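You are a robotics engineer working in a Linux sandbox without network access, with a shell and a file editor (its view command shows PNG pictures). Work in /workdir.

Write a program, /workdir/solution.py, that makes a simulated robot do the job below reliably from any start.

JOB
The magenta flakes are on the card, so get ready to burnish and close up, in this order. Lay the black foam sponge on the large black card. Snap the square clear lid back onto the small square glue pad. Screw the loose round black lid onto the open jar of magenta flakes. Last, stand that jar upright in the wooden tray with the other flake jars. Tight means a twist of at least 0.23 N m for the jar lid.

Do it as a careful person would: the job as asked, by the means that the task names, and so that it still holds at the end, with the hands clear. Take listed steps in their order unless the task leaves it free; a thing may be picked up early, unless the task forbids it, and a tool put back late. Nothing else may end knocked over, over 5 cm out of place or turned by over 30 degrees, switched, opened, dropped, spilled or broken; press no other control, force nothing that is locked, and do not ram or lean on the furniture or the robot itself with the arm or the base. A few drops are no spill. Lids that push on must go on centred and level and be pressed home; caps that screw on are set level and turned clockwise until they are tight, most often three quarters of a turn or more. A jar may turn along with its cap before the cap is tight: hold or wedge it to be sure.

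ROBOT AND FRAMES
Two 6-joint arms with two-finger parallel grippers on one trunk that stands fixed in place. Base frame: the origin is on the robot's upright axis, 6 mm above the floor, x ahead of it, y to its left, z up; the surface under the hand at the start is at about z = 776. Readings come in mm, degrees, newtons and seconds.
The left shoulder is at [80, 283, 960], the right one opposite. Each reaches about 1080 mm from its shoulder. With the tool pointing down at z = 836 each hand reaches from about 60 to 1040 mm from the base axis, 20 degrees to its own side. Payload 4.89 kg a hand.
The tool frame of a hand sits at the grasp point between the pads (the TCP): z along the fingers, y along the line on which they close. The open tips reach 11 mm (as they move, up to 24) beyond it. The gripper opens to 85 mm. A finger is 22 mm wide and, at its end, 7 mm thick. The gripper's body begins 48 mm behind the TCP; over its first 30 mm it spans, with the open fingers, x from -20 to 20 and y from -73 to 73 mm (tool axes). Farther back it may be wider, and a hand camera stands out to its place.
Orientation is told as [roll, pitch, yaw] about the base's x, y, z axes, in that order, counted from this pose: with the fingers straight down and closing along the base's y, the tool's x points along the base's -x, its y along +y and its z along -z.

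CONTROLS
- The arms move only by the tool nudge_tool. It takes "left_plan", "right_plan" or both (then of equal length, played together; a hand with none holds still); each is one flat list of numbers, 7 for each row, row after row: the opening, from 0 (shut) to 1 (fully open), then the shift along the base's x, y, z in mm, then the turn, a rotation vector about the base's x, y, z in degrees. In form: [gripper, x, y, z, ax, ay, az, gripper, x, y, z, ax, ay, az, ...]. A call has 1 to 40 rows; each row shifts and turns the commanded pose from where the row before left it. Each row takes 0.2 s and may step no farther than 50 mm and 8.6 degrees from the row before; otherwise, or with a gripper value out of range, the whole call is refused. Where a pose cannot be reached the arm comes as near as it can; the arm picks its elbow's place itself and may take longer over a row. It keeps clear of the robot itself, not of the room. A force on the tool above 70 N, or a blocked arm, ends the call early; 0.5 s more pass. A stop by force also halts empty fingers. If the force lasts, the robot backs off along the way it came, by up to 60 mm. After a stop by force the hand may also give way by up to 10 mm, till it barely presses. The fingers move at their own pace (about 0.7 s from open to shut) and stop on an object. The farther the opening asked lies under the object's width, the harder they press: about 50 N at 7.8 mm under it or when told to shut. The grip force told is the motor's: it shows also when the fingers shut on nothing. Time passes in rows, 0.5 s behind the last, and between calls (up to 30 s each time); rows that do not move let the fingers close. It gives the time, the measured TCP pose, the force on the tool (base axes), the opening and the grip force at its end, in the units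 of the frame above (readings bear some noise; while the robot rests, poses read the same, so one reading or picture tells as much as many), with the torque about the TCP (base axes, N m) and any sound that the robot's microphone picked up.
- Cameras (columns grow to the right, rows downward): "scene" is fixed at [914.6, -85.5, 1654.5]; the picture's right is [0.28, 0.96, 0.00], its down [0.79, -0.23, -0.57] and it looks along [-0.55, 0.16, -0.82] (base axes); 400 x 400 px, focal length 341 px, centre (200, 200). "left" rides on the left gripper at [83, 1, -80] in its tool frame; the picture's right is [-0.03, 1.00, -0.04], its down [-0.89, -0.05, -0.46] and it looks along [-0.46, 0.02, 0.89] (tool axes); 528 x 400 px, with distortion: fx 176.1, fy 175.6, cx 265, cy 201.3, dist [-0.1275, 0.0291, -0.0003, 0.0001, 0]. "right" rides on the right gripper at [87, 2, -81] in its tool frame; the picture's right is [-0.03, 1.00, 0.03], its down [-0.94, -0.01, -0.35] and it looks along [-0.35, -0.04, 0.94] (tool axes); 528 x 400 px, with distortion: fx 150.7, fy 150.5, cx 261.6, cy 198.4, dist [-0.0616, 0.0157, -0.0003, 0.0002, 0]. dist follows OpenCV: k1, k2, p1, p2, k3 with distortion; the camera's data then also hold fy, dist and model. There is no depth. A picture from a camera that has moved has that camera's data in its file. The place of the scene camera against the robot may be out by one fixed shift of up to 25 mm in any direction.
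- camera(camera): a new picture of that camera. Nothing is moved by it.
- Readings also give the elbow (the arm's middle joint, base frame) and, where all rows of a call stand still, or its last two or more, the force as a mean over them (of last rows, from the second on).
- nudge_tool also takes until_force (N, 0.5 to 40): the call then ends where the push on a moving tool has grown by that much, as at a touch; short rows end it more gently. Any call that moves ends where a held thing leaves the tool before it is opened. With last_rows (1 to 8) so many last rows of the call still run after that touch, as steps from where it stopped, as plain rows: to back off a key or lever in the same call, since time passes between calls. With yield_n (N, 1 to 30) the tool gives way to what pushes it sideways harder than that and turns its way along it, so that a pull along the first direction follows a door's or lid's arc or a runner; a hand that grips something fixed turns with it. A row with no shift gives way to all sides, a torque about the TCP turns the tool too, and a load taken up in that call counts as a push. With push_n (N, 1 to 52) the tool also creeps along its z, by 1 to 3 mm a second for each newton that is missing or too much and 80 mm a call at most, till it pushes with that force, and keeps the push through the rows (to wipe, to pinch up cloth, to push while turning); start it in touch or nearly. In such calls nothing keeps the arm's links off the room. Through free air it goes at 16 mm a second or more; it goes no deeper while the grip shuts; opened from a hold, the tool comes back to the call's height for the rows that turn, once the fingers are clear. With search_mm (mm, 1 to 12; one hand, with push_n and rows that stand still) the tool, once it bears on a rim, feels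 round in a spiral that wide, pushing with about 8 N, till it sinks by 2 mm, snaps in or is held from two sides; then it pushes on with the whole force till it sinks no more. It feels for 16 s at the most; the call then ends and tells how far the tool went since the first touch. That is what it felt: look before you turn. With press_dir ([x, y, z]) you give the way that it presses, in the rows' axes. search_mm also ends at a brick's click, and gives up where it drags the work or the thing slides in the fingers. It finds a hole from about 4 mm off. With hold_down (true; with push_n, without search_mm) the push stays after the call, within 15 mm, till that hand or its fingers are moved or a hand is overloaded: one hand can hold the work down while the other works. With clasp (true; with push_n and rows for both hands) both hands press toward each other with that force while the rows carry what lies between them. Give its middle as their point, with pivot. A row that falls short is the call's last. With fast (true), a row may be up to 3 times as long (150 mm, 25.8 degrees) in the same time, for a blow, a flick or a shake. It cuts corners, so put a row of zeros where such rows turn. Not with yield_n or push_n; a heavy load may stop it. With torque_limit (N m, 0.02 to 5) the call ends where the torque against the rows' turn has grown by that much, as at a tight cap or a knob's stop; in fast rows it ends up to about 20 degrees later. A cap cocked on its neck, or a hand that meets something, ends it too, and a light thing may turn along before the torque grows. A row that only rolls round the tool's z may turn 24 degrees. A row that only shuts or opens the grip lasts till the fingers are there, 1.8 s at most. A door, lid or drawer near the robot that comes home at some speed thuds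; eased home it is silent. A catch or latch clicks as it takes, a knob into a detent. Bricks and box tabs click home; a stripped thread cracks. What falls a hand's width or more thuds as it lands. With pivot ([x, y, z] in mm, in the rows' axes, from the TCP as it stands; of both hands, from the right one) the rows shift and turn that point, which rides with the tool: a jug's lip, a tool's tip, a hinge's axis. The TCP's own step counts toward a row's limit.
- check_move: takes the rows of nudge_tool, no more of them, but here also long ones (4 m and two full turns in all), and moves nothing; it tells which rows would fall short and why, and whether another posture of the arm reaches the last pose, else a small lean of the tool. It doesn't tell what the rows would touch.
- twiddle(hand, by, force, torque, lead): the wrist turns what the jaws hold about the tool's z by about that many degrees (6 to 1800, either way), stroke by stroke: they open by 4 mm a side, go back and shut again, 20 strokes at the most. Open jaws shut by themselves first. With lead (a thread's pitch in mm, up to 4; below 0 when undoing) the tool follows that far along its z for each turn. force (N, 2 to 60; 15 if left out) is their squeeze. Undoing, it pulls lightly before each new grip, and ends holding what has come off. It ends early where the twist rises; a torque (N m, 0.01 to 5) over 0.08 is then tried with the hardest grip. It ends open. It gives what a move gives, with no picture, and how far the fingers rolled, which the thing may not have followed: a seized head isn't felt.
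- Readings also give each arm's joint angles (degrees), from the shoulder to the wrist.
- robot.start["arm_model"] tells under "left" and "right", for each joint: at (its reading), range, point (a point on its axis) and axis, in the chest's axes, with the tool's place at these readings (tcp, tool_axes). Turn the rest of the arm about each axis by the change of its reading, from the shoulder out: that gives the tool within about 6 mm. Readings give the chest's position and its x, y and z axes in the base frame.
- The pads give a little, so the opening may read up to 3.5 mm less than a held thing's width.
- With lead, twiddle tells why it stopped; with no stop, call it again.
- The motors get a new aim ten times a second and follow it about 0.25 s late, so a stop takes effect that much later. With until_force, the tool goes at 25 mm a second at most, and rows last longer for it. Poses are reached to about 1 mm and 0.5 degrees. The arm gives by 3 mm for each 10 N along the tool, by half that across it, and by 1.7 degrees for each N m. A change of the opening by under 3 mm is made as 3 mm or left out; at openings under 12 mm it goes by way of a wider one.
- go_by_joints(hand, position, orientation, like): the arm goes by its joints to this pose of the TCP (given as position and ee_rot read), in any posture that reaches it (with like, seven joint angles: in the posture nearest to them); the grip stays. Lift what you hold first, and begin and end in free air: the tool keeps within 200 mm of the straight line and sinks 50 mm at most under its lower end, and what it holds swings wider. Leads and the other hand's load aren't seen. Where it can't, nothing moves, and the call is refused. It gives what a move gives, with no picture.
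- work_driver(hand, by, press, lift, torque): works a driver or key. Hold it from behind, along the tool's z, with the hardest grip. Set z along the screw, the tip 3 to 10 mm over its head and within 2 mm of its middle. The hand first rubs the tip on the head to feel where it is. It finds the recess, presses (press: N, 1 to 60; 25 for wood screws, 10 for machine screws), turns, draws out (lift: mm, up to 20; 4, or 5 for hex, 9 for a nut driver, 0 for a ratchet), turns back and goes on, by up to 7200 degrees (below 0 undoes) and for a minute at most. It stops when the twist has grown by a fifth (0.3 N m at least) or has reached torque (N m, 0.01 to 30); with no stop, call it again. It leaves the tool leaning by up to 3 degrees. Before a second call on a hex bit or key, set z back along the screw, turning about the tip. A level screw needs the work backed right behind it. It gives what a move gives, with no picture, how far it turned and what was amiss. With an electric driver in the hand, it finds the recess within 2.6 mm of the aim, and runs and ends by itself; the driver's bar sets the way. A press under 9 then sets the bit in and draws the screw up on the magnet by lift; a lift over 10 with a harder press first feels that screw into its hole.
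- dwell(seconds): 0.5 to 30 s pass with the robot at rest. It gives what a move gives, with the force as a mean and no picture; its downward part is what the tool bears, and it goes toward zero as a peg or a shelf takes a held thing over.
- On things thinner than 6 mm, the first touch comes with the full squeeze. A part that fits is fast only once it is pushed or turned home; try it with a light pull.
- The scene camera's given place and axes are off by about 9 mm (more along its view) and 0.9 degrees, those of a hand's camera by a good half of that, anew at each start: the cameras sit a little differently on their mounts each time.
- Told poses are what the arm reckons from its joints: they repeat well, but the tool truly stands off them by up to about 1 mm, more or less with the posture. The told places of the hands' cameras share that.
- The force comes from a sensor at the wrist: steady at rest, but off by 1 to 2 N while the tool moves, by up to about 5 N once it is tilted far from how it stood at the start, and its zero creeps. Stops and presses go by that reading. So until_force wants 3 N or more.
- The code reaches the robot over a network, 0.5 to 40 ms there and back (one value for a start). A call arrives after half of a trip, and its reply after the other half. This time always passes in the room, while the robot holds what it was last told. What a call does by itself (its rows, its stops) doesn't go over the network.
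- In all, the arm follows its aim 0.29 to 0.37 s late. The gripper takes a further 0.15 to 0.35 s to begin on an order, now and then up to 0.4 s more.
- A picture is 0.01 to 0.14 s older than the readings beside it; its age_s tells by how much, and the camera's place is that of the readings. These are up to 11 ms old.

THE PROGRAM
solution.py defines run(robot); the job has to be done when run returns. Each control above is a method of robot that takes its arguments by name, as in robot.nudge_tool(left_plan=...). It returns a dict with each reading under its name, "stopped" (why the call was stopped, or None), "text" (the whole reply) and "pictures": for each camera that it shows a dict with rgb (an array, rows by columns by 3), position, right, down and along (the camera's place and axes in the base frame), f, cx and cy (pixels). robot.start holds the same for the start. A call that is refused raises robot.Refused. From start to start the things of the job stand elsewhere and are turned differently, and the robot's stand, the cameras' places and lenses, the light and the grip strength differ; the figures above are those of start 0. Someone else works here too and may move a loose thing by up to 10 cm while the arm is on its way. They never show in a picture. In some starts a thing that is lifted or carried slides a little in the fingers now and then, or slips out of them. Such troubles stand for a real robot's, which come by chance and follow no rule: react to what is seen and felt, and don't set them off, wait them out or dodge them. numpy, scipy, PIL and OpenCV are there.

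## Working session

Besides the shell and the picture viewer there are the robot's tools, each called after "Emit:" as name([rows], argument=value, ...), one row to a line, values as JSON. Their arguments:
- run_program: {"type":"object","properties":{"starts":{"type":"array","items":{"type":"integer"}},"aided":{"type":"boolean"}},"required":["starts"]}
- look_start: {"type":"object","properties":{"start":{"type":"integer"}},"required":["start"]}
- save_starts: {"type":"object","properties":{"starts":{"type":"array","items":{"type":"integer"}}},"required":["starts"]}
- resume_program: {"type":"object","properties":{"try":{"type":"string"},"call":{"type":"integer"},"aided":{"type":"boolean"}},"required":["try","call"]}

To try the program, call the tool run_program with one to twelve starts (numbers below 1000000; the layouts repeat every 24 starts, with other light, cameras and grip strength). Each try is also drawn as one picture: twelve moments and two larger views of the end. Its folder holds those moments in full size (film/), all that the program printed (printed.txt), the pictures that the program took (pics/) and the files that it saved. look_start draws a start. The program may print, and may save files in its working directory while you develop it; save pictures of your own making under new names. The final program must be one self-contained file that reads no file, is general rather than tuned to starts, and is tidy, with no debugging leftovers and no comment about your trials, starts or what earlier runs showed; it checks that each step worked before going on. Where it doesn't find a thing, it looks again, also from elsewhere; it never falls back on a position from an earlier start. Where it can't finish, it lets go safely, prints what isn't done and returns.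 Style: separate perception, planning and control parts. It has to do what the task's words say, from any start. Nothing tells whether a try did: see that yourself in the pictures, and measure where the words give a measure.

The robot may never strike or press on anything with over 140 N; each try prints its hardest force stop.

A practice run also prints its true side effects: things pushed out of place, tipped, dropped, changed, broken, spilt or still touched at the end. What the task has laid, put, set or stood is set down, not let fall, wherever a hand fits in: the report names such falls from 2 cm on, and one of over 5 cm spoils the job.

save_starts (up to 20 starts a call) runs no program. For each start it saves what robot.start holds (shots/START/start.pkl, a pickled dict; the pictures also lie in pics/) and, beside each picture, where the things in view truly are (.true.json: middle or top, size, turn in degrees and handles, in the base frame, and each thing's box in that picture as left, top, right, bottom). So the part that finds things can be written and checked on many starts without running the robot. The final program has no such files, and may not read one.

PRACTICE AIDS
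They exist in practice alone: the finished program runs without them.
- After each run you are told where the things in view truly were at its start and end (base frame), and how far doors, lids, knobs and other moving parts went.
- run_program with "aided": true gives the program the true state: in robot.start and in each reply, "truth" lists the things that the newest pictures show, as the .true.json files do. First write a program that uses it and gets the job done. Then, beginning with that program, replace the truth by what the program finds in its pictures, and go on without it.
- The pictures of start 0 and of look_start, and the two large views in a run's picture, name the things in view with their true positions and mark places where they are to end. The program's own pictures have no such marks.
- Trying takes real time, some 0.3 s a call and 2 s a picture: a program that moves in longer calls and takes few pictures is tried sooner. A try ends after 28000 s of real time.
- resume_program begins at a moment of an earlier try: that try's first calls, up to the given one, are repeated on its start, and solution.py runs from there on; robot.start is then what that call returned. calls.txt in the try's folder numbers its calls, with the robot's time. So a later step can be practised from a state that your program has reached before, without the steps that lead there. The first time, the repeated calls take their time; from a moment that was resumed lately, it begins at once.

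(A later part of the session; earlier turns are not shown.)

Emit:
run_program(starts=[24,25,26,28,30,31,37,39], aided=true)

```text
start 24: the program ran to its end; ended at 1071 s after 614 calls; force stops 0; side effects: tool box was pushed out of place; window box was pushed out of place; picture: runs/022_start24/film.png
truly, at the start (base frame, mm): burnishing sponge middle [742.0, 281.0, 789.0]; large black card middle [610.0, -14.0, 776.0], its own corners [[487.0, 117.0, 776.0], [517.0, -167.0, 776.0], [732.0, -145.0, 777.0], [702.0, 140.0, 776.0]], 100% lying open; mini stamp pad middle [311.0, -191.0, 781.0], turned 52.0 degrees; magenta flake jar middle [365.0, 173.0, 787.0], turned 146.0 degrees; wooden jar tray top [311.0, 327.0, 777.0], turned -176.0 degrees; heart stamp middle [630.0, 373.0, 798.0], turned -110.0 degrees; blister tray middle [734.0, 278.0, 784.0], turned -77.0 degrees; ring stamp middle [544.0, 421.0, 798.0], turned -71.0 degrees; soft mop brush middle [497.0, 402.0, 781.0], turned -6.0 degrees; pen cap middle [627.0, -272.0, 782.0], turned -93.0 degrees; glue pen middle [579.0, -268.0, 782.0], turned -93.0 degrees; jar lid middle [364.0, 304.0, 801.0], turned 142.0 degrees; gold flake jar middle [364.0, 304.0, 791.0], turned 142.0 degrees; jar lid middle [361.0, 357.0, 801.0], turned -143.0 degrees; star stamp middle [720.0, 476.0, 798.0], turned -137.0 degrees; paper sheet middle [629.0, 17.0, 776.0], its own corners [[505.0, 143.0, 776.0], [539.0, -134.0, 776.0], [753.0, -109.0, 776.0], [720.0, 169.0, 776.0]], 100% lying open
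truly, at the end (base frame, mm): burnishing sponge middle [628.0, 25.0, 789.0]; large black card middle [610.0, -14.0, 776.0], its own corners [[487.0, 117.0, 776.0], [517.0, -167.0, 776.0], [732.0, -145.0, 777.0], [702.0, 140.0, 776.0]], 100% lying open; mini stamp pad middle [309.0, -189.0, 781.0], turned 50.0 degrees; magenta flake jar middle [361.0, 154.0, 787.0], turned 146.0 degrees; wooden jar tray top [311.0, 327.0, 777.0], turned -176.0 degrees; ring stamp middle [544.0, 421.0, 798.0], turned -71.0 degrees; jar lid middle [361.0, 357.0, 801.0], turned -143.0 degrees; soft mop brush middle [497.0, 402.0, 781.0], turned -6.0 degrees; jar lid middle [364.0, 304.0, 801.0], turned 142.0 degrees; gold flake jar middle [364.0, 304.0, 791.0], turned 142.0 degrees; small dish middle [561.0, 617.0, 788.0], turned -140.0 degrees; card blank middle [591.0, -571.0, 774.0], its own corners [[514.0, -524.0, 774.0], [521.0, -629.0, 774.0], [669.0, -618.0, 774.0], [661.0, -513.0, 774.0]], 100% lying open; jar lid middle [312.0, 300.0, 801.0], turned 167.0 degrees; wooden jar tray middle [311.0, 327.0, 782.0], turned -176.0 degrees; silver flake jar middle [312.0, 300.0, 791.0], turned 167.0 degrees; heart stamp middle [630.0, 373.0, 798.0], turned -110.0 degrees
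truly, parts that move: window box lid turns from 0 (shut) to 170 (open) degrees: -0 at the start, -0 to -0 on the way, -0 at the end; box dust tab turns from 95 (shut) to 0 (open) degrees: 0 at the start, 0 to 0 on the way, 0 at the end; box flap turns from 0 (shut) to 150 (open) degrees: 88 at the start, 87.9 to 88 on the way, 87.9 at the end; heat tool switch slides from 0 (shut) to 14 (open) mm: 0 at the start, 0 to 0 on the way, 0 at the end
167 Trouble while trying to lay the sponge on the card: the sponge has slipped out of the fingers.
235 Trouble while trying to snap the clear lid onto the glue pad: the clear lid has slipped out of the fingers.
424 Trouble while trying to screw the black lid onto the jar: the black lid has slipped out of the fingers.
729 Trouble while trying to screw the black lid onto the jar: the black lid did not settle on the open jar.
807 Trouble while trying to screw the black lid onto the jar: the black lid did not settle on the open jar.
892 Trouble while trying to screw the black lid onto the jar: the black lid did not settle on the open jar.
973 Trouble while trying to screw the black lid onto the jar: the black lid did not settle on the open jar.
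1053 Trouble while trying to screw the black lid onto the jar: the black lid did not settle on the open jar.
1071 Not done: screw the black lid onto the jar; stand the jar in the tray

start 25: the program ran to its end; ended at 675 s after 364 calls; force stops 0; side effects: none; picture: runs/022_start25/film.png
truly, at the start (base frame, mm): burnishing sponge middle [756.0, 257.0, 802.0]; large black card middle [611.0, -31.0, 789.0], its own corners [[495.0, 105.0, 789.0], [512.0, -180.0, 788.0], [727.0, -168.0, 789.0], [711.0, 118.0, 789.0]], 100% lying open; mini stamp pad middle [255.0, -130.0, 793.0], turned 27.0 degrees; magenta flake jar middle [375.0, 69.0, 799.0], turned -110.0 degrees; wooden jar tray top [388.0, 374.0, 790.0], turned 177.0 degrees; pen cap middle [617.0, -290.0, 794.0], turned -96.0 degrees; glue pen middle [569.0, -284.0, 794.0], turned -96.0 degrees; small non-stick sheet middle [778.0, -315.0, 788.0], its own corners [[818.0, -228.0, 788.0], [684.0, -295.0, 788.0], [738.0, -403.0, 788.0], [872.0, -335.0, 788.0]], 100% lying open; paper sheet middle [641.0, -2.0, 788.0], its own corners [[523.0, 129.0, 788.0], [544.0, -150.0, 788.0], [759.0, -133.0, 791.0], [739.0, 145.0, 788.0]], 100% lying open; paper sheet middle [632.0, -1.0, 788.0], its own corners [[514.0, 130.0, 788.0], [535.0, -149.0, 788.0], [750.0, -133.0, 788.0], [730.0, 146.0, 788.0]], 100% lying open; jar lid middle [438.0, 344.0, 813.0], turned 135.0 degrees; non-stick sheet middle [883.0, -288.0, 788.0], its own corners [[825.0, -139.0, 796.0], [751.0, -378.0, 789.0], [943.0, -436.0, 788.0], [1015.0, -197.0, 788.0]], 100% lying open; window box lid middle [910.0, -5.0, 876.0], turned to -0.0 degrees (shut 0.0, open 170.0); soft mop brush middle [520.0, 389.0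, 794.0], turned -170.0 degrees; ring stamp middle [603.0, 371.0, 810.0], turned -23.0 degrees; jar lid middle [386.0, 347.0, 813.0], turned 160.0 degrees
truly, at the end (base frame, mm): burnishing sponge middle [612.0, -34.0, 802.0]; large black card middle [611.0, -31.0, 789.0], its own corners [[495.0, 105.0, 789.0], [512.0, -180.0, 788.0], [727.0, -168.0, 789.0], [711.0, 118.0, 789.0]], 100% lying open; mini stamp pad middle [252.0, -148.0, 793.0], turned 25.0 degrees; magenta flake jar middle [375.0, 69.0, 799.0], turned -110.0 degrees; wooden jar tray top [388.0, 374.0, 790.0], turned 177.0 degrees; jar lid middle [441.0, 398.0, 813.0], turned -150.0 degrees; jar lid middle [438.0, 344.0, 813.0], turned 135.0 degrees; jar lid middle [386.0, 347.0, 813.0], turned 160.0 degrees; wooden jar tray middle [388.0, 374.0, 795.0], turned 177.0 degrees; gold flake jar middle [438.0, 344.0, 803.0], turned 135.0 degrees; silver flake jar middle [386.0, 347.0, 803.0], turned 160.0 degrees; heart stamp middle [587.0, 440.0, 810.0], turned -137.0 degrees; soft mop brush middle [520.0, 389.0, 794.0], turned -170.0 degrees; card blank middle [568.0, -587.0, 786.0], its own corners [[492.0, -537.0, 786.0], [495.0, -642.0, 786.0], [643.0, -638.0, 786.0], [640.0, -533.0, 786.0]], 100% lying open; ring stamp middle [603.0, 371.0, 810.0], turned -23.0 degrees; glue pen middle [569.0, -284.0, 794.0], turned -96.0 degrees
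truly, parts that move: window box lid turns from 0 (shut) to 170 (open) degrees: -0 at the start, -0 to -0 on the way, -0 at the end; box flap turns from 0 (shut) to 150 (open) degrees: 88 at the start, 88 to 88 on the way, 88 at the end; box dust tab turns from 95 (shut) to 0 (open) degrees: -0 at the start, -0 to -0 on the way, -0 at the end; heat tool switch slides from 0 (shut) to 14 (open) mm: 0 at the start, 0 to 0 on the way, 0 at the end
153 Trouble while trying to lay the sponge on the card: the sponge has slipped out of the fingers.
262 Trouble while trying to snap the clear lid onto the glue pad: the clear lid has slipped out of the fingers.
339 Trouble while trying to snap the clear lid onto the glue pad: the clear lid did not settle on the glue pad.
418 Trouble while trying to snap the clear lid onto the glue pad: the clear lid did not settle on the glue pad.
498 Trouble while trying to snap the clear lid onto the glue pad: the clear lid did not settle on the glue pad.
580 Trouble while trying to snap the clear lid onto the glue pad: the clear lid did not settle on the glue pad.
656 Trouble while trying to snap the clear lid onto the glue pad: the clear lid did not settle on the glue pad.
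675 Not done: snap the clear lid onto the glue pad; screw the black lid onto the jar; stand the jar in the tray

start 26: the program ran to its end; ended at 690 s after 362 calls; force stops 0; side effects: none; picture: runs/022_start26/film.png
truly, at the start (base frame, mm): burnishing sponge middle [901.0, 171.0, 790.0]; large black card middle [772.0, -125.0, 777.0], its own corners [[649.0, 5.0, 777.0], [681.0, -279.0, 777.0], [895.0, -255.0, 777.0], [863.0, 29.0, 777.0]], 100% lying open; mini stamp pad middle [435.0, -264.0, 782.0], turned 168.0 degrees; magenta flake jar middle [448.0, 103.0, 788.0], turned 122.0 degrees; wooden jar tray top [423.0, 369.0, 778.0], turned -115.0 degrees; pad lid middle [524.0, -374.0, 780.0], turned -30.0 degrees; jar lid middle [527.0, -144.0, 780.0], turned -88.0 degrees; soft mop brush middle [656.0, 290.0, 782.0], turned -6.0 degrees; jar lid middle [448.0, 358.0, 802.0], turned -132.0 degrees; ring stamp middle [724.0, 223.0, 799.0], turned -25.0 degrees; jar lid middle [470.0, 405.0, 802.0], turned -157.0 degrees; gold flake jar middle [470.0, 405.0, 792.0], turned -157.0 degrees; heart stamp middle [742.0, 343.0, 799.0], turned -124.0 degrees; glue pen middle [744.0, -379.0, 783.0], turned -93.0 degrees; wooden jar tray middle [423.0, 369.0, 783.0], turned -115.0 degrees; jar lid middle [421.0, 428.0, 802.0], turned -82.0 degrees
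truly, at the end (base frame, mm): burnishing sponge middle [712.0, -86.0, 790.0]; large black card middle [772.0, -125.0, 777.0], its own corners [[649.0, 5.0, 777.0], [681.0, -279.0, 777.0], [895.0, -255.0, 777.0], [863.0, 29.0, 777.0]], 100% lying open; mini stamp pad middle [433.0, -266.0, 782.0], turned 165.0 degrees; magenta flake jar middle [448.0, 103.0, 788.0], turned 122.0 degrees; wooden jar tray top [423.0, 369.0, 778.0], turned -115.0 degrees; jar lid middle [421.0, 428.0, 802.0], turned -82.0 degrees; jar lid middle [470.0, 405.0, 802.0], turned -157.0 degrees; jar lid middle [448.0, 358.0, 802.0], turned -132.0 degrees; wooden jar tray middle [423.0, 369.0, 783.0], turned -115.0 degrees; pad lid middle [500.0, -293.0, 780.0], turned -177.0 degrees; small dish middle [718.0, 521.0, 789.0], turned -87.0 degrees; soft mop brush middle [656.0, 290.0, 782.0], turned -6.0 degrees; glue pen middle [744.0, -379.0, 783.0], turned -93.0 degrees; heart stamp middle [742.0, 343.0, 799.0], turned -124.0 degrees; jar lid middle [777.0, 433.0, 798.0], turned -115.0 degrees; empty jar middle [777.0, 433.0, 788.0], turned -115.0 degrees
truly, parts that move: box dust tab turns from 95 (shut) to 0 (open) degrees: -0 at the start, -0 to -0 on the way, -0 at the end; window box lid turns from 0 (shut) to 170 (open) degrees: -0 at the start, -0 to -0 on the way, -0 at the end; kitchen scale tare button slides from 0 (shut) to 2 (open) mm: -0 at the start, -0 to -0 on the way, -0 at the end; box flap turns from 0 (shut) to 150 (open) degrees: 88 at the start, 88 to 88 on the way, 88 at the end
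166 Trouble while trying to lay the sponge on the card: the sponge has slipped out of the fingers.
237 Trouble while trying to snap the clear lid onto the glue pad: the clear lid has slipped out of the fingers.
347 Trouble while trying to snap the clear lid onto the glue pad: the clear lid did not settle on the glue pad.
431 Trouble while trying to snap the clear lid onto the glue pad: the clear lid did not settle on the glue pad.
510 Trouble while trying to snap the clear lid onto the glue pad: the clear lid did not settle on the glue pad.
589 Trouble while trying to snap the clear lid onto the glue pad: the clear lid did not settle on the glue pad.
673 Trouble while trying to snap the clear lid onto the glue pad: the clear lid did not settle on the glue pad.
690 Not done: snap the clear lid onto the glue pad; screw the black lid onto the jar; stand the jar in the tray

start 28: the program ran to its end; ended at 713 s after 385 calls; force stops 0; side effects: none; picture: runs/022_start28/film.png
truly, at the start (base frame, mm): burnishing sponge middle [759.0, 296.0, 805.0]; large black card middle [628.0, 0.0, 792.0], its own corners [[505.0, 131.0, 792.0], [536.0, -153.0, 792.0], [751.0, -130.0, 792.0], [720.0, 154.0, 792.0]], 100% lying open; mini stamp pad middle [360.0, 34.0, 796.0], turned 179.0 degrees; magenta flake jar middle [455.0, -24.0, 802.0], turned 101.0 degrees; wooden jar tray top [337.0, 225.0, 793.0], turned -110.0 degrees; heart stamp middle [620.0, 419.0, 813.0], turned -101.0 degrees; star stamp middle [677.0, 469.0, 813.0], turned -111.0 degrees; ring stamp middle [604.0, 362.0, 813.0], turned -93.0 degrees; jar lid middle [615.0, 547.0, 812.0], turned -22.0 degrees; glue pen middle [598.0, -254.0, 797.0], turned -93.0 degrees; blister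 tray middle [752.0, 293.0, 800.0], turned -77.0 degrees; empty jar middle [615.0, 547.0, 802.0], turned -22.0 degrees; pen cap middle [646.0, -258.0, 798.0], turned -93.0 degrees; soft mop brush middle [514.0, 415.0, 797.0], turned -6.0 degrees; pad lid middle [395.0, -248.0, 795.0], turned -148.0 degrees; jar lid middle [383.0, -18.0, 794.0], turned -89.0 degrees
truly, at the end (base frame, mm): burnishing sponge middle [630.0, 1.0, 801.0]; large black card middle [628.0, 0.0, 792.0], its own corners [[505.0, 131.0, 792.0], [536.0, -153.0, 792.0], [751.0, -130.0, 792.0], [720.0, 154.0, 792.0]], 100% lying open; mini stamp pad middle [357.0, 36.0, 796.0], turned 177.0 degrees; magenta flake jar middle [455.0, -24.0, 802.0], turned 101.0 degrees; wooden jar tray top [337.0, 225.0, 793.0], turned -110.0 degrees; soft mop brush middle [514.0, 415.0, 797.0], turned -6.0 degrees; jar lid middle [615.0, 547.0, 812.0], turned -22.0 degrees; heart stamp middle [620.0, 419.0, 813.0], turned -101.0 degrees; ring stamp middle [604.0, 362.0, 813.0], turned -93.0 degrees; jar lid middle [330.0, 283.0, 816.0], turned -77.0 degrees; jar lid middle [381.0, 264.0, 816.0], turned -152.0 degrees; card blank middle [611.0, -557.0, 789.0], its own corners [[534.0, -511.0, 789.0], [542.0, -615.0, 789.0], [689.0, -604.0, 789.0], [681.0, -499.0, 789.0]], 100% lying open; green flake jar middle [330.0, 283.0, 806.0], turned -77.0 degrees; gold flake jar middle [381.0, 264.0, 806.0], turned -152.0 degrees; small dish middle [588.0, 644.0, 804.0], turned -127.0 degrees; star stamp middle [677.0, 469.0, 813.0], turned -111.0 degrees
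truly, parts that move: box dust tab turns from 95 (shut) to 0 (open) degrees: 0 at the start, 0 to 0 on the way, 0 at the end; window box lid turns from 0 (shut) to 170 (open) degrees: -0 at the start, -0 to -0 on the way, -0 at the end; box flap turns from 0 (shut) to 150 (open) degrees: 88 at the start, 88 to 88 on the way, 88 at the end; heat tool switch slides from 0 (shut) to 14 (open) mm: 0 at the start, 0 to 0 on the way, 0 at the end
152 Trouble while trying to lay the sponge on the card: the sponge has slipped out of the fingers.
267 Trouble while trying to snap the clear lid onto the glue pad: the clear lid has slipped out of the fingers.
370 Trouble while trying to snap the clear lid onto the glue pad: the clear lid did not settle on the glue pad.
454 Trouble while trying to snap the clear lid onto the glue pad: the clear lid did not settle on the glue pad.
534 Trouble while trying to snap the clear lid onto the glue pad: the clear lid did not settle on the glue pad.
612 Trouble while trying to snap the clear lid onto the glue pad: the clear lid did not settle on the glue pad.
692 Trouble while trying to snap the clear lid onto the glue pad: the clear lid did not settle on the glue pad.
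713 Not done: snap the clear lid onto the glue pad; screw the black lid onto the jar; stand the jar in the tray

start 30: the program ran to its end; ended at 818 s after 451 calls; force stops 1, the hardest at 70 N; side effects: none; picture: runs/022_start30/film.png
truly, at the start (base frame, mm): burnishing sponge middle [768.0, 227.0, 805.0]; large black card middle [612.0, -56.0, 793.0], its own corners [[502.0, 85.0, 792.0], [507.0, -201.0, 792.0], [723.0, -196.0, 793.0], [717.0, 90.0, 793.0]], 100% lying open; mini stamp pad middle [311.0, -44.0, 797.0], turned 86.0 degrees; magenta flake jar middle [454.0, 18.0, 803.0], turned 43.0 degrees; wooden jar tray top [308.0, 397.0, 794.0], turned -142.0 degrees; heart stamp middle [664.0, 354.0, 814.0], turned -165.0 degrees; star stamp middle [744.0, 424.0, 814.0], turned -93.0 degrees; ring stamp middle [590.0, 361.0, 814.0], turned -101.0 degrees; jar lid middle [650.0, 496.0, 813.0], turned -51.0 degrees; empty jar middle [650.0, 496.0, 803.0], turned -51.0 degrees; soft mop brush middle [535.0, 368.0, 798.0], turned -11.0 degrees; blister tray middle [761.0, 225.0, 801.0], turned -82.0 degrees; glue pen middle [561.0, -306.0, 798.0], turned -98.0 degrees; small dish middle [628.0, 591.0, 804.0], turned -65.0 degrees; pen cap middle [608.0, -314.0, 798.0], turned -98.0 degrees; pad lid middle [352.0, -284.0, 796.0], turned -100.0 degrees
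truly, at the end (base frame, mm): burnishing sponge middle [631.0, -20.0, 805.0]; large black card middle [612.0, -56.0, 793.0], its own corners [[501.0, 85.0, 792.0], [507.0, -201.0, 792.0], [723.0, -196.0, 793.0], [717.0, 90.0, 793.0]], 100% lying open; mini stamp pad middle [312.0, -44.0, 797.0], turned 85.0 degrees; magenta flake jar middle [459.0, 2.0, 803.0], turned 43.0 degrees; wooden jar tray top [308.0, 397.0, 794.0], turned -142.0 degrees; jar lid middle [366.0, 407.0, 817.0], turned 176.0 degrees; jar lid middle [333.0, 450.0, 817.0], turned -109.0 degrees; jar lid middle [325.0, 376.0, 817.0], turned -159.0 degrees; silver flake jar middle [325.0, 376.0, 807.0], turned -159.0 degrees; wooden jar tray middle [308.0, 397.0, 799.0], turned -142.0 degrees; soft mop brush middle [535.0, 368.0, 798.0], turned -11.0 degrees; card blank middle [548.0, -610.0, 790.0], its own corners [[474.0, -557.0, 790.0], [473.0, -662.0, 790.0], [621.0, -663.0, 790.0], [622.0, -558.0, 790.0]], 100% lying open; ring stamp middle [590.0, 361.0, 814.0], turned -101.0 degrees; jar lid middle [650.0, 496.0, 813.0], turned -51.0 degrees; glue pen middle [561.0, -306.0, 798.0], turned -98.0 degrees; empty jar middle [650.0, 496.0, 803.0], turned -51.0 degrees
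truly, parts that move: window box lid turns from 0 (shut) to 170 (open) degrees: -0 at the start, -0 to -0 on the way, -0 at the end; box flap turns from 0 (shut) to 150 (open) degrees: 88 at the start, 88 to 88 on the way, 88 at the end; box dust tab turns from 95 (shut) to 0 (open) degrees: 0 at the start, 0 to 0 on the way, 0 at the end
159 Trouble while trying to lay the sponge on the card: the sponge has slipped out of the fingers.
231 Trouble while trying to snap the clear lid onto the glue pad: the clear lid has slipped out of the fingers.
401 Trouble while trying to screw the black lid onto the jar: the black lid has slipped out of the fingers.
479 Trouble while trying to screw the black lid onto the jar: the black lid did not settle on the open jar.
557 Trouble while trying to screw the black lid onto the jar: the black lid did not settle on the open jar.
639 Trouble while trying to screw the black lid onto the jar: the black lid did not settle on the open jar.
719 Trouble while trying to screw the black lid onto the jar: the black lid did not settle on the open jar.
798 Trouble while trying to screw the black lid onto the jar: the black lid did not settle on the open jar.
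818 Not done: screw the black lid onto the jar; stand the jar in the tray

start 31: the program ran to its end; ended at 1043 s after 622 calls; force stops 1, the hardest at 94 N; side effects: none; picture: runs/022_start31/film.png
truly, at the start (base frame, mm): burnishing sponge middle [755.0, 283.0, 799.0]; large black card middle [633.0, -16.0, 786.0], its own corners [[507.0, 110.0, 786.0], [546.0, -173.0, 786.0], [760.0, -143.0, 787.0], [721.0, 140.0, 787.0]], 100% lying open; mini stamp pad middle [461.0, -354.0, 791.0], turned -133.0 degrees; magenta flake jar middle [262.0, 113.0, 797.0], turned 67.0 degrees; wooden jar tray top [335.0, 224.0, 788.0], turned 158.0 degrees; glue pen middle [612.0, -271.0, 792.0], turned -91.0 degrees; ring stamp middle [613.0, 375.0, 808.0], turned -33.0 degrees; pad lid middle [396.0, -294.0, 790.0], turned -63.0 degrees; blister tray middle [748.0, 280.0, 795.0], turned -75.0 degrees; pen cap middle [660.0, -274.0, 792.0], turned -91.0 degrees; star stamp middle [698.0, 367.0, 808.0], turned -57.0 degrees; jar lid middle [394.0, 230.0, 811.0], turned -169.0 degrees; soft mop brush middle [509.0, 395.0, 791.0], turned -166.0 degrees; green flake jar middle [394.0, 230.0, 801.0], turned -169.0 degrees; jar lid middle [374.0, 180.0, 811.0], turned 116.0 degrees; paper sheet middle [652.0, 15.0, 786.0], its own corners [[524.0, 137.0, 786.0], [567.0, -139.0, 786.0], [780.0, -106.0, 786.0], [737.0, 170.0, 786.0]], 100% lying open
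truly, at the end (base frame, mm): burnishing sponge middle [637.0, -16.0, 799.0]; large black card middle [633.0, -16.0, 786.0], its own corners [[507.0, 110.0, 786.0], [546.0, -173.0, 786.0], [760.0, -143.0, 787.0], [721.0, 140.0, 787.0]], 100% lying open; mini stamp pad middle [461.0, -353.0, 791.0], turned -133.0 degrees; magenta flake jar middle [261.0, 112.0, 797.0], turned 67.0 degrees; wooden jar tray top [335.0, 224.0, 788.0], turned 158.0 degrees; pad lid middle [461.0, -353.0, 796.0], turned -133.0 degrees; soft mop brush middle [509.0, 395.0, 791.0], turned -166.0 degrees; jar lid middle [604.0, 540.0, 807.0], turned -100.0 degrees; small dish middle [564.0, 630.0, 798.0], turned -69.0 degrees; ring stamp middle [613.0, 375.0, 808.0], turned -33.0 degrees; card blank middle [635.0, -574.0, 784.0], its own corners [[556.0, -530.0, 784.0], [567.0, -634.0, 784.0], [714.0, -618.0, 784.0], [703.0, -514.0, 784.0]], 100% lying open; jar lid middle [394.0, 230.0, 811.0], turned -169.0 degrees; heart stamp middle [683.0, 449.0, 808.0], turned -122.0 degrees; glue pen middle [612.0, -271.0, 792.0], turned -91.0 degrees; wooden jar tray middle [335.0, 224.0, 793.0], turned 158.0 degrees; star stamp middle [698.0, 367.0, 808.0], turned -57.0 degrees
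truly, parts that move: window box lid turns from 0 (shut) to 170 (open) degrees: -0 at the start, -0 to -0 on the way, -0 at the end; box dust tab turns from 95 (shut) to 0 (open) degrees: 0 at the start, 0 to 0 on the way, 0 at the end; box flap turns from 0 (shut) to 150 (open) degrees: 88 at the start, 88 to 88 on the way, 88 at the end; kitchen scale tare button slides from 0 (shut) to 2 (open) mm: -0 at the start, -0 to -0 on the way, -0 at the end; heat tool switch slides from 0 (shut) to 14 (open) mm: 0 at the start, 0 to 0 on the way, 0 at the end
160 Trouble while trying to lay the sponge on the card: the sponge has slipped out of the fingers.
273 Trouble while trying to snap the clear lid onto the glue pad: the clear lid has slipped out of the fingers.
420 Trouble while trying to screw the black lid onto the jar: the black lid has slipped out of the fingers.
699 Trouble while trying to screw the black lid onto the jar: the black lid did not settle on the open jar.
780 Trouble while trying to screw the black lid onto the jar: the black lid did not settle on the open jar.
860 Trouble while trying to screw the black lid onto the jar: the black lid did not settle on the open jar.
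942 Trouble while trying to screw the black lid onto the jar: the black lid did not settle on the open jar.
1023 Trouble while trying to screw the black lid onto the jar: the black lid did not settle on the open jar.
1043 Not done: screw the black lid onto the jar; stand the jar in the tray

start 37: the program ran to its end; ended at 876 s after 602 calls; force stops 0; side effects: none; picture: runs/022_start37/film.png
truly, at the start (base frame, mm): burnishing sponge middle [880.0, 251.0, 806.0]; large black card middle [755.0, -47.0, 793.0], its own corners [[630.0, 81.0, 793.0], [666.0, -203.0, 792.0], [880.0, -175.0, 793.0], [844.0, 108.0, 793.0]], 100% lying open; mini stamp pad middle [393.0, -131.0, 797.0], turned -17.0 degrees; magenta flake jar middle [572.0, -86.0, 803.0], turned 16.0 degrees; wooden jar tray top [476.0, 310.0, 794.0], turned -12.0 degrees; jar lid middle [481.0, 336.0, 817.0], turned -29.0 degrees; jar lid middle [420.0, 294.0, 817.0], turned 21.0 degrees; silver flake jar middle [481.0, 336.0, 807.0], turned -29.0 degrees; wooden jar tray middle [476.0, 310.0, 799.0], turned -12.0 degrees; soft mop brush middle [633.0, 366.0, 798.0], turned -4.0 degrees; green flake jar middle [420.0, 294.0, 807.0], turned 21.0 degrees; jar lid middle [430.0, 346.0, 817.0], turned -54.0 degrees; pad lid middle [514.0, -301.0, 796.0], turned -113.0 degrees; jar lid middle [511.0, -70.0, 795.0], turned -87.0 degrees; ring stamp middle [759.0, 337.0, 814.0], turned -19.0 degrees; heart stamp middle [706.0, 443.0, 814.0], turned -78.0 degrees
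truly, at the end (base frame, mm): burnishing sponge middle [775.0, -7.0, 806.0]; large black card middle [755.0, -47.0, 793.0], its own corners [[630.0, 81.0, 793.0], [666.0, -203.0, 792.0], [880.0, -175.0, 793.0], [844.0, 108.0, 793.0]], 100% lying open; mini stamp pad middle [392.0, -131.0, 797.0], turned -16.0 degrees; magenta flake jar middle [572.0, -86.0, 803.0], turned 16.0 degrees; wooden jar tray top [476.0, 310.0, 794.0], turned -12.0 degrees; jar lid middle [481.0, 336.0, 817.0], turned -29.0 degrees; jar lid middle [430.0, 346.0, 817.0], turned -54.0 degrees; jar lid middle [420.0, 294.0, 817.0], turned 21.0 degrees; wooden jar tray middle [476.0, 310.0, 799.0], turned -12.0 degrees; soft mop brush middle [633.0, 366.0, 798.0], turned -4.0 degrees; heart stamp middle [706.0, 443.0, 814.0], turned -78.0 degrees; small dish middle [690.0, 592.0, 805.0], turned -129.0 degrees; ring stamp middle [759.0, 337.0, 814.0], turned -19.0 degrees; jar lid middle [754.0, 496.0, 813.0], turned -41.0 degrees; empty jar middle [754.0, 496.0, 803.0], turned -41.0 degrees; star stamp middle [831.0, 438.0, 814.0], turned -31.0 degrees
truly, parts that move: window box lid turns from 0 (shut) to 170 (open) degrees: -0 at the start, -0 to -0 on the way, -0 at the end; box dust tab turns from 95 (shut) to 0 (open) degrees: 0 at the start, 0 to 0 on the way, 0 at the end; box flap turns from 0 (shut) to 150 (open) degrees: 88 at the start, 88 to 88 on the way, 88 at the end; kitchen scale tare button slides from 0 (shut) to 2 (open) mm: -0 at the start, -0 to -0 on the way, -0 at the end; embosser lever turns from -14 (shut) to 1 (open) degrees: -14 at the start, -14 to -14 on the way, -14 at the end; heat tool switch slides from 0 (shut) to 14 (open) mm: 0 at the start, 0 to 0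 on the way, 0 at the end
164 Trouble while trying to lay the sponge on the card: the sponge has slipped out of the fingers.
239 Trouble while trying to snap the clear lid onto the glue pad: the clear lid has slipped out of the fingers.
413 Trouble while trying to snap the clear lid onto the glue pad: the clear lid is not to be found.
523 Trouble while trying to snap the clear lid onto the glue pad: the clear lid is not to be found.
642 Trouble while trying to snap the clear lid onto the glue pad: the clear lid is not to be found.
767 Trouble while trying to snap the clear lid onto the glue pad: the clear lid is not to be found.
868 Trouble while trying to snap the clear lid onto the glue pad: the right hand did not get to its place.
876 Not done: snap the clear lid onto the glue pad; screw the black lid onto the jar; stand the jar in the tray

start 39: the program ran to its end; ended at 696 s after 356 calls; force stops 0; side effects: none; picture: runs/022_start39/film.png
truly, at the start (base frame, mm): burnishing sponge middle [762.0, 290.0, 796.0]; large black card middle [610.0, 5.0, 783.0], its own corners [[497.0, 145.0, 783.0], [506.0, -141.0, 782.0], [722.0, -134.0, 783.0], [713.0, 152.0, 783.0]], 100% lying open; mini stamp pad middle [371.0, -298.0, 787.0], turned -67.0 degrees; wooden jar tray top [338.0, 361.0, 784.0], turned 164.0 degrees; ring stamp middle [583.0, 437.0, 804.0], turned -29.0 degrees; heart stamp middle [635.0, 482.0, 804.0], turned -159.0 degrees; jar lid middle [652.0, 542.0, 803.0], turned -131.0 degrees; star stamp middle [722.0, 405.0, 804.0], turned -95.0 degrees; soft mop brush middle [529.0, 428.0, 788.0], turned -172.0 degrees; paper sheet middle [631.0, 35.0, 782.0], its own corners [[517.0, 169.0, 782.0], [530.0, -110.0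, 782.0], [746.0, -100.0, 782.0], [733.0, 179.0, 782.0]], 100% lying open; paper sheet middle [640.0, 34.0, 782.0], its own corners [[526.0, 168.0, 782.0], [539.0, -111.0, 782.0], [755.0, -100.0, 785.0], [742.0, 178.0, 782.0]], 100% lying open; jar lid middle [395.0, 373.0, 807.0], turned -163.0 degrees; glue pen middle [561.0, -246.0, 788.0], turned -98.0 degrees; blister tray middle [755.0, 287.0, 791.0], turned -81.0 degrees; small dish middle [612.0, 654.0, 794.0], turned -85.0 degrees; pen cap middle [608.0, -253.0, 788.0], turned -98.0 degrees
truly, at the end (base frame, mm): burnishing sponge middle [612.0, 6.0, 796.0]; large black card middle [612.0, 9.0, 783.0], its own corners [[501.0, 150.0, 783.0], [507.0, -136.0, 782.0], [723.0, -132.0, 783.0], [717.0, 154.0, 783.0]], 100% lying open; mini stamp pad middle [372.0, -314.0, 787.0], turned -66.0 degrees; wooden jar tray top [338.0, 361.0, 784.0], turned 164.0 degrees; jar lid middle [395.0, 373.0, 807.0], turned -163.0 degrees; green flake jar middle [395.0, 373.0, 797.0], turned -163.0 degrees; soft mop brush middle [529.0, 428.0, 788.0], turned -172.0 degrees; ring stamp middle [583.0, 437.0, 804.0], turned -29.0 degrees; jar lid middle [381.0, 321.0, 807.0], turned 122.0 degrees; card blank middle [551.0, -549.0, 780.0], its own corners [[477.0, -497.0, 780.0], [477.0, -602.0, 780.0], [625.0, -602.0, 780.0], [625.0, -497.0, 780.0]], 100% lying open; jar lid middle [331.0, 335.0, 807.0], turned 147.0 degrees; wooden jar tray middle [338.0, 361.0, 789.0], turned 164.0 degrees; gold flake jar middle [381.0, 321.0, 797.0], turned 122.0 degrees; heart stamp middle [635.0, 482.0, 804.0], turned -159.0 degrees; jar lid middle [652.0, 542.0, 803.0], turned -131.0 degrees; card blank middle [550.0, -679.0, 780.0],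 its own corners [[483.0, -618.0, 780.0], [470.0, -723.0, 780.0], [617.0, -740.0, 780.0], [629.0, -636.0, 780.0]], 100% lying open
truly, parts that move: window box lid turns from 0 (shut) to 170 (open) degrees: -0 at the start, -0 to -0 on the way, -0 at the end; box flap turns from 0 (shut) to 150 (open) degrees: 88 at the start, 88 to 88 on the way, 88 at the end; box dust tab turns from 95 (shut) to 0 (open) degrees: 0 at the start, 0 to 0 on the way, 0 at the end; heat tool switch slides from 0 (shut) to 14 (open) mm: 0 at the start, 0 to 0 on the way, 0 at the end
156 Trouble while trying to lay the sponge on the card: the sponge has slipped out of the fingers.
270 Trouble while trying to snap the clear lid onto the glue pad: the clear lid has slipped out of the fingers.
348 Trouble while trying to snap the clear lid onto the glue pad: the clear lid did not settle on the glue pad.
427 Trouble while trying to snap the clear lid onto the glue pad: the clear lid did not settle on the glue pad.
511 Trouble while trying to snap the clear lid onto the glue pad: the clear lid did not settle on the glue pad.
594 Trouble while trying to snap the clear lid onto the glue pad: the clear lid did not settle on the glue pad.
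676 Trouble while trying to snap the clear lid onto the glue pad: the clear lid did not settle on the glue pad.
696 Not done: snap the clear lid onto the glue pad; screw the black lid onto the jar; stand the jar in the tray
```

```bash
cd /workdir; for s in 24 25 26 28 30 31 37 39; do echo "== $s"; grep -E "INJECT (clear|black)|spot_near V2 <(clear|black)|take (right clear|left black)" runs/022_start$s/debug.txt | sed -E 's/-> None \|.* (w[0-9.]+) .*TRUE/\1 TRUE/; s/ y[-0-9.]+ s1.000//g; s/\.0([],])/\1/g' | cut -c1-125 | sed -n '2,9p' | awk '{k=$2$3$4; if(k==p&&c++>0)next; if(k!=p)c=0; p=k; print}'; done
```

```text
== 24
 250.7 spot_near V2 <clear lid [ 319.6 -201.7] q0.00> 773.39 -> <clear lid [ 323.3 -214. ] q0.29> 
 270.4 take right clear lid 773.39 w35.4 TRUE [323, -214, 787] y-62.0 t27 [774, 800]
 324.9 take right clear lid 773.03 w34.7 TRUE [357, -244, 780] y-61.0 t0 [774, 786]
 413.9 take left black lid 773.47 w42.2 TRUE [364, -31, 779] y-89.0 t0 [773, 785]
 421.6 INJECT black lid 10 TRUE [358, 116, 779] y63.0 t180 [773, 784]
 437.3 spot_near V2 <black lid [366.3 174.1] q0.00> 773.39 -> None 
 703.7 take left black lid 773.48 w41.1 TRUE [358, 116, 779] y63.0 t180 [774, 785]
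 778.7 take left black lid 773.44 w41.5 TRUE [332, 109, 779] y63.0 t180 [774, 785]
== 25
 260.5 INJECT clear lid 24 TRUE [226, -175, 792] y-44.0 t180 [786, 798]
 274.5 spot_near V2 <clear lid [ 263.6 -142.4] q0.00> 785.44 -> <clear lid [ 227.3 -173.8] q0.51> 
 310.2 take right clear lid 785.34 w34.8 TRUE [226, -175, 792] y-44.0 t180 [786, 798]
 388.9 take right clear lid 785.31 w34.8 TRUE [331, -131, 792] y-44.0 t180 [786, 798]
 517.4 spot_near V2 <clear lid [ 332.7 -145.8] q0.00> 785.44 -> <clear lid [ 326.4 -152.1] q0.65> 
 550.9 take right clear lid 785.31 w34.8 TRUE [326, -152, 792] y-45.0 t180 [786, 798]
 628.5 take right clear lid 785.23 w35.1 TRUE [333, -149, 792] y-45.0 t180 [786, 798]
== 26
 235.8 INJECT clear lid 26 TRUE [515, -276, 780] y-176.0 t180 [774, 787]
 250.2 spot_near V2 <clear lid [ 450.1 -271.2] q0.00> 773.42 -> None 
 317.3 take right clear lid 773.22 w34.8 TRUE [515, -276, 781] y-176.0 t180 [774, 787]
 401.1 take right clear lid 773.29 w34.8 TRUE [506, -279, 781] y-177.0 t180 [774, 787]
== 28
 265.2 INJECT clear lid 32 TRUE [343, -54, 795] y177.0 t180 [789, 801]
 279.1 spot_near V2 <clear lid [347.8  16. ] q0.00> 788.64 -> None 
 340.6 take right clear lid 788.38 w34.7 TRUE [341, -54, 795] y177.0 t180 [789, 801]
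 422.1 take right clear lid 788.39 w34.7 TRUE [431, 58, 795] y177.0 t180 [789, 801]
== 30
 229.3 INJECT clear lid 6 TRUE [330, -97, 796] y-92.0 t0 [790, 802]
 243.0 spot_near V2 <clear lid [310.9 -43.9] q0.00> 789.67 -> <clear lid [329.6 -82.2] q0.26> 
 308.6 take right clear lid 789.41 w34.8 TRUE [330, -98, 796] y-92.0 t0 [790, 802]
 392.7 take left black lid 789.83 w41.6 TRUE [367, -53, 795] y-94.0 t0 [790, 801]
 399.1 INJECT black lid 7 TRUE [416, -28, 795] y2.0 t180 [790, 801]
 414.2 spot_near V2 <black lid [454.2  17.8] q0.00> 789.67 -> <black lid [414.2 -27.2] q0.96> 
 449.5 take left black lid 789.91 w42.0 TRUE [417, -28, 795] y2.0 t180 [790, 801]
 531.9 take left black lid 789.92 w41.6 TRUE [435, -52, 795] y14.0 t180 [790, 801]
== 31
 287.2 spot_near V2 <clear lid [ 395.3 -293.6] q0.00> 783.29 -> <clear lid [ 396.  -293.9] q0.72> 
 324.8 take right clear lid 783.14 w34.8 TRUE [395, -294, 790] y-60.0 t0 [784, 796]
 410.4 take left black lid 783.39 w42.0 TRUE [390, -42, 789] y-87.0 t0 [784, 795]
 417.8 INJECT black lid 1 TRUE [230, 166, 789] y150.0 t180 [784, 795]
 433.2 spot_near V2 <black lid [262.9 112.1] q0.00> 783.29 -> None 
 670.5 take left black lid 783.30 w42.0 TRUE [231, 166, 789] y149.0 t180 [784, 795]
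 752.2 take left black lid 783.14 w41.6 TRUE [332, 91, 789] y144.0 t180 [784, 795]
== 37
 237.0 INJECT clear lid 27 TRUE [429, -129, 814] y-24.0 t90 [790, 837]
 251.2 spot_near V2 <clear lid [ 408.8 -137.9] q0.00> 789.20 -> None 
== 39
 268.1 INJECT clear lid 19 
 284.0 spot_near V2 <clear lid [ 368.7 -288.5] q0.00> 778.86 -> <clear lid [ 347.4 -244.9] q0.53> 
 319.0 take right clear lid 779.01 w34.7 TRUE [348, -244, 786] y122.0 t180 [780, 792]
 399.8 take right clear lid 779.08 w34.7 TRUE [418, -239, 786] y122.0 t180 [780, 792]
```

```bash
cd /workdir && awk '$1>437 && $1<690' runs/022_start24/debug.txt | sed -E 's/ y[-0-9.]+ s1.000//g' | cut -c1-200 | head -40; grep -h "stopped" runs/022_start3{0,1}/debug.txt | grep -v until_force | cut -c1-250 | head; grep "MOVE FAIL" runs/022_start37/debug.txt | tail -1 | cut -c1-250; grep -B3 -A1 "LOST" runs/022_start31/debug.txt | sed -n '7,11p' | cut -c1-250; grep -B2 "LOST" runs/022_start25/debug.txt | tail -3 | cut -c1-250
```

```text
 437.3 search V2 [366.3 174.1] -> [<black lid [343.8 129.1] q0.05>]
 437.3 spot_near V2 <black lid [366.3 174.1] q0.00> 773.39 -> None 
 445.6 search V2 [365.9 173.7] -> []
 459.1 candidates  V3 shut jar [365.9 173.7] 170 -> [<shut jar [358.4 121.2] q0.97>,<shut jar [373.4 338.7] q0.37>] 
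 468.0 search V2 [358.4 121.2] -> [<shut jar [358.4 116.2] q0.97>]
 478.7 search V2 [373.4 338.7] -> [<shut jar [370.9 373.7] q0.14>]
 524.4 candidates  V16 black card [640.00,0.00] 530.00 -> [<black card [611.6 -16.4] q0.93>] 
 524.4 candidates  V16 shut jar [640.00,0.00] 530.00 -> [<shut jar [357.5 120. ] q0.86>,<shut jar [915. -30.] q0.46>,<shut jar [862.5  -5. ] q0.45>,<shut jar [905.   62.5] q0.45>] 
 540.2 search V2 [357.5 120. ] -> [<shut jar [357.5 117.5] q0.96>]
 555.1 search V2 [915. -30.] -> [<shut jar [922.5 -32.5] q0.14>]
 563.5 search V2 [862.5  -5. ] -> []
 572.0 search V2 [905.   62.5] -> []
 617.9 candidates  V16 black card [640.00,0.00] 530.00 -> [<black card [611.6 -16.4] q0.93>] 
 617.9 candidates  V16 open jar [640.00,0.00] 530.00 -> [<open jar [368.  175.5] q0.90>,<open jar [368. -37.] q0.70>,<open jar [680.5  33. ] q0.35>] 
 632.0 search V2 [368.  175.5] -> [<open jar [366.  173.5] q0.97>]
 632.0 locate  open jar -> [<open jar [365.4 173.8] y3.4 s0.991 q0.97>,V2] TRUE [365.0, 174.0, 787.0] y146.0 t0 [773.0, 800.0]
 673.5 candidates  V16 black card [640.00,0.00] 530.00 -> [<black card [611.6 -16.4] q0.93>] 
 673.5 candidates  V16 black lid [640.00,0.00] 530.00 -> [<black lid [362.5 115. ] q0.80>,<black lid [1055.   237.5] q0.41>] 
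 687.5 search V2 [362.5 115. ] -> [<black lid [357.5 117.5] q0.98>]
 687.5 locate  black lid -> [<black lid [358.7 116.2] y-0.8 s0.988 q0.98>,V2] TRUE [358.0, 116.0, 779.0] y63.0 t180 [773.0, 784.0]
 259.0   play right 0 {} stopped in row 1 (right hand): the force on the tool passed its limit at 70 N (the readings are from after the stop); the commanded pose is now the measured one | P([330.  -81.6 825.7] 90.0 [-0.4 -0.2]) F[-1.  -0.2  6.2] tw0.
 272.8 LOST stopped in row 4 (right hand): the held thing left the tool; the commanded pose is now the measured one | P([ 395.4 -293.5  849.1] 27.3 [-0.2  0.2]) F[ 0.3  0.  -0.9] tw-0.02 w29.2 sq0.0  TRUE [395.0, -294.0, 790.0] y-60.0 t0 [784.0, 796.
 531.4   play left 1 {} stopped in row 2 (left hand): the force on the tool passed its limit at 94 N (the readings are from after the stop); the commanded pose is now the measured one | P([858.5  19.1 878.6] -112.2 [-1.9 -4.5]) F[-2.2  0.6  3.7] tw0.
 876.1 MOVE FAIL right P([468.4 347.4 976. ] 29.0 [-0.9  3.2]) | P([469.3 353.1 978.4] 32.3 [0.  1.8]) F[  3.1 -61.1 -20.1] tw1.36 w80.9 sq0.0  [52.9, 64.8, 0.0, 13.3, 77.0, 88.5, 20.6]
 265.2 touch  right P([ 395.8 -294.1  803.3] 27.0 [0. 0.]) 39.00 -> 0.00 
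 271.5 take right clear lid 783.30 -> None | P([ 395.4 -293.7  810.5] 27.3 [-0.1 -0.3]) F[-0.1 -0.3 -0.4] tw-0.00 w34.8 sq49.7  TRUE [395.0, -294.0, 790.0] y-63.0 t0 [784.0, 796.0]
 271.5 way   [ 395.4 -293.7  810.5] [ 461.  -353.2  827. ] clear lid -> [[ 428.2 -323.5],822.29] 
 272.8 LOST stopped in row 4 (right hand): the held thing left the tool; the commanded pose is now the measured one | P([ 395.4 -293.5  849.1] 27.3 [-0.2  0.2]) F[ 0.3  0.  -0.9] tw-0.02 w29.2 sq0.0  TRUE [395.0, -294.0, 790.0] y-60.0 t0 [784.0, 796.
 272.8 MOVE FAIL right P([ 395.4 -293.7  849.5] 27.3 [-0.1 -0.3]) | P([ 395.4 -293.5  849.1] 27.3 [-0.2  0.2]) F[ 0.3  0.  -0.9] tw-0.02 w29.2 sq0.0  [-1.1, -3.7, 0.0, 142.0, 138.1, 90.2, -28.4]
 499.4   play right 2 {}  | P([ 241.8 -146.8  850.7] 27.0 [-0.3 -0. ]) F[0.7 0.5 0.1] tw-0.03 w34.8 sq50.7  TRUE [241.0, -147.0, 831.0] y-63.0 t180 [825.0, 837.0]
 501.3   play right 4 {}  | P([ 269.  -211.7  850.5] 36.6 [-0.  -0.1]) F[0.5 0.9 0.3] tw-0.02 w34.8 sq50.1  TRUE [269.0, -212.0, 831.0] y-53.0 t180 [825.0, 837.0]
 502.9 LOST stopped in row 7 (right hand): the held thing left the tool; the commanded pose is now the measured one | P([ 332.8 -145.8  850.8] 46.8 [0.1 0.2]) F[0.2 0.2 0.5] tw-0.00 w28.4 sq0.0  
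```

```bash
cd /workdir; ls; ls dev src 2>/dev/null; cat dev/build.sh; wc -l src/*.py dev/src/*.py 2>/dev/null
```

```text
dbg
dev
pics
runs
shots
solution.py
src
start0
dev:
base.py
build.sh
cal.pkl
data.py
exp0.py
exp1.py
hook.py
mont.py
slip.py
sol.py
src_v0
src_v1
src_v2
sub.py
t_a.py
t_b.py
t_c.py
t_cal.py
t_cams.py
t_f.py
t_g.py
t_h.py
t_i.py
t_l.py
t_m.py
t_moves.py
t_s.py
t_v.py
t_w.py
t_x.py

src:
00_head.py
10_view.py
20_find.py
30_plan.py
40_control.py
50_job.py
#!/bin/bash
cd /workdir; cat src/*.py > solution.py
for f in "$@"; do cat dev/$f.py >> solution.py; done
python -c "import solution" && wc -l solution.py
   94 src/00_head.py
  150 src/10_view.py
  312 src/20_find.py
  191 src/30_plan.py
  195 src/40_control.py
  469 src/50_job.py
 1411 total
```

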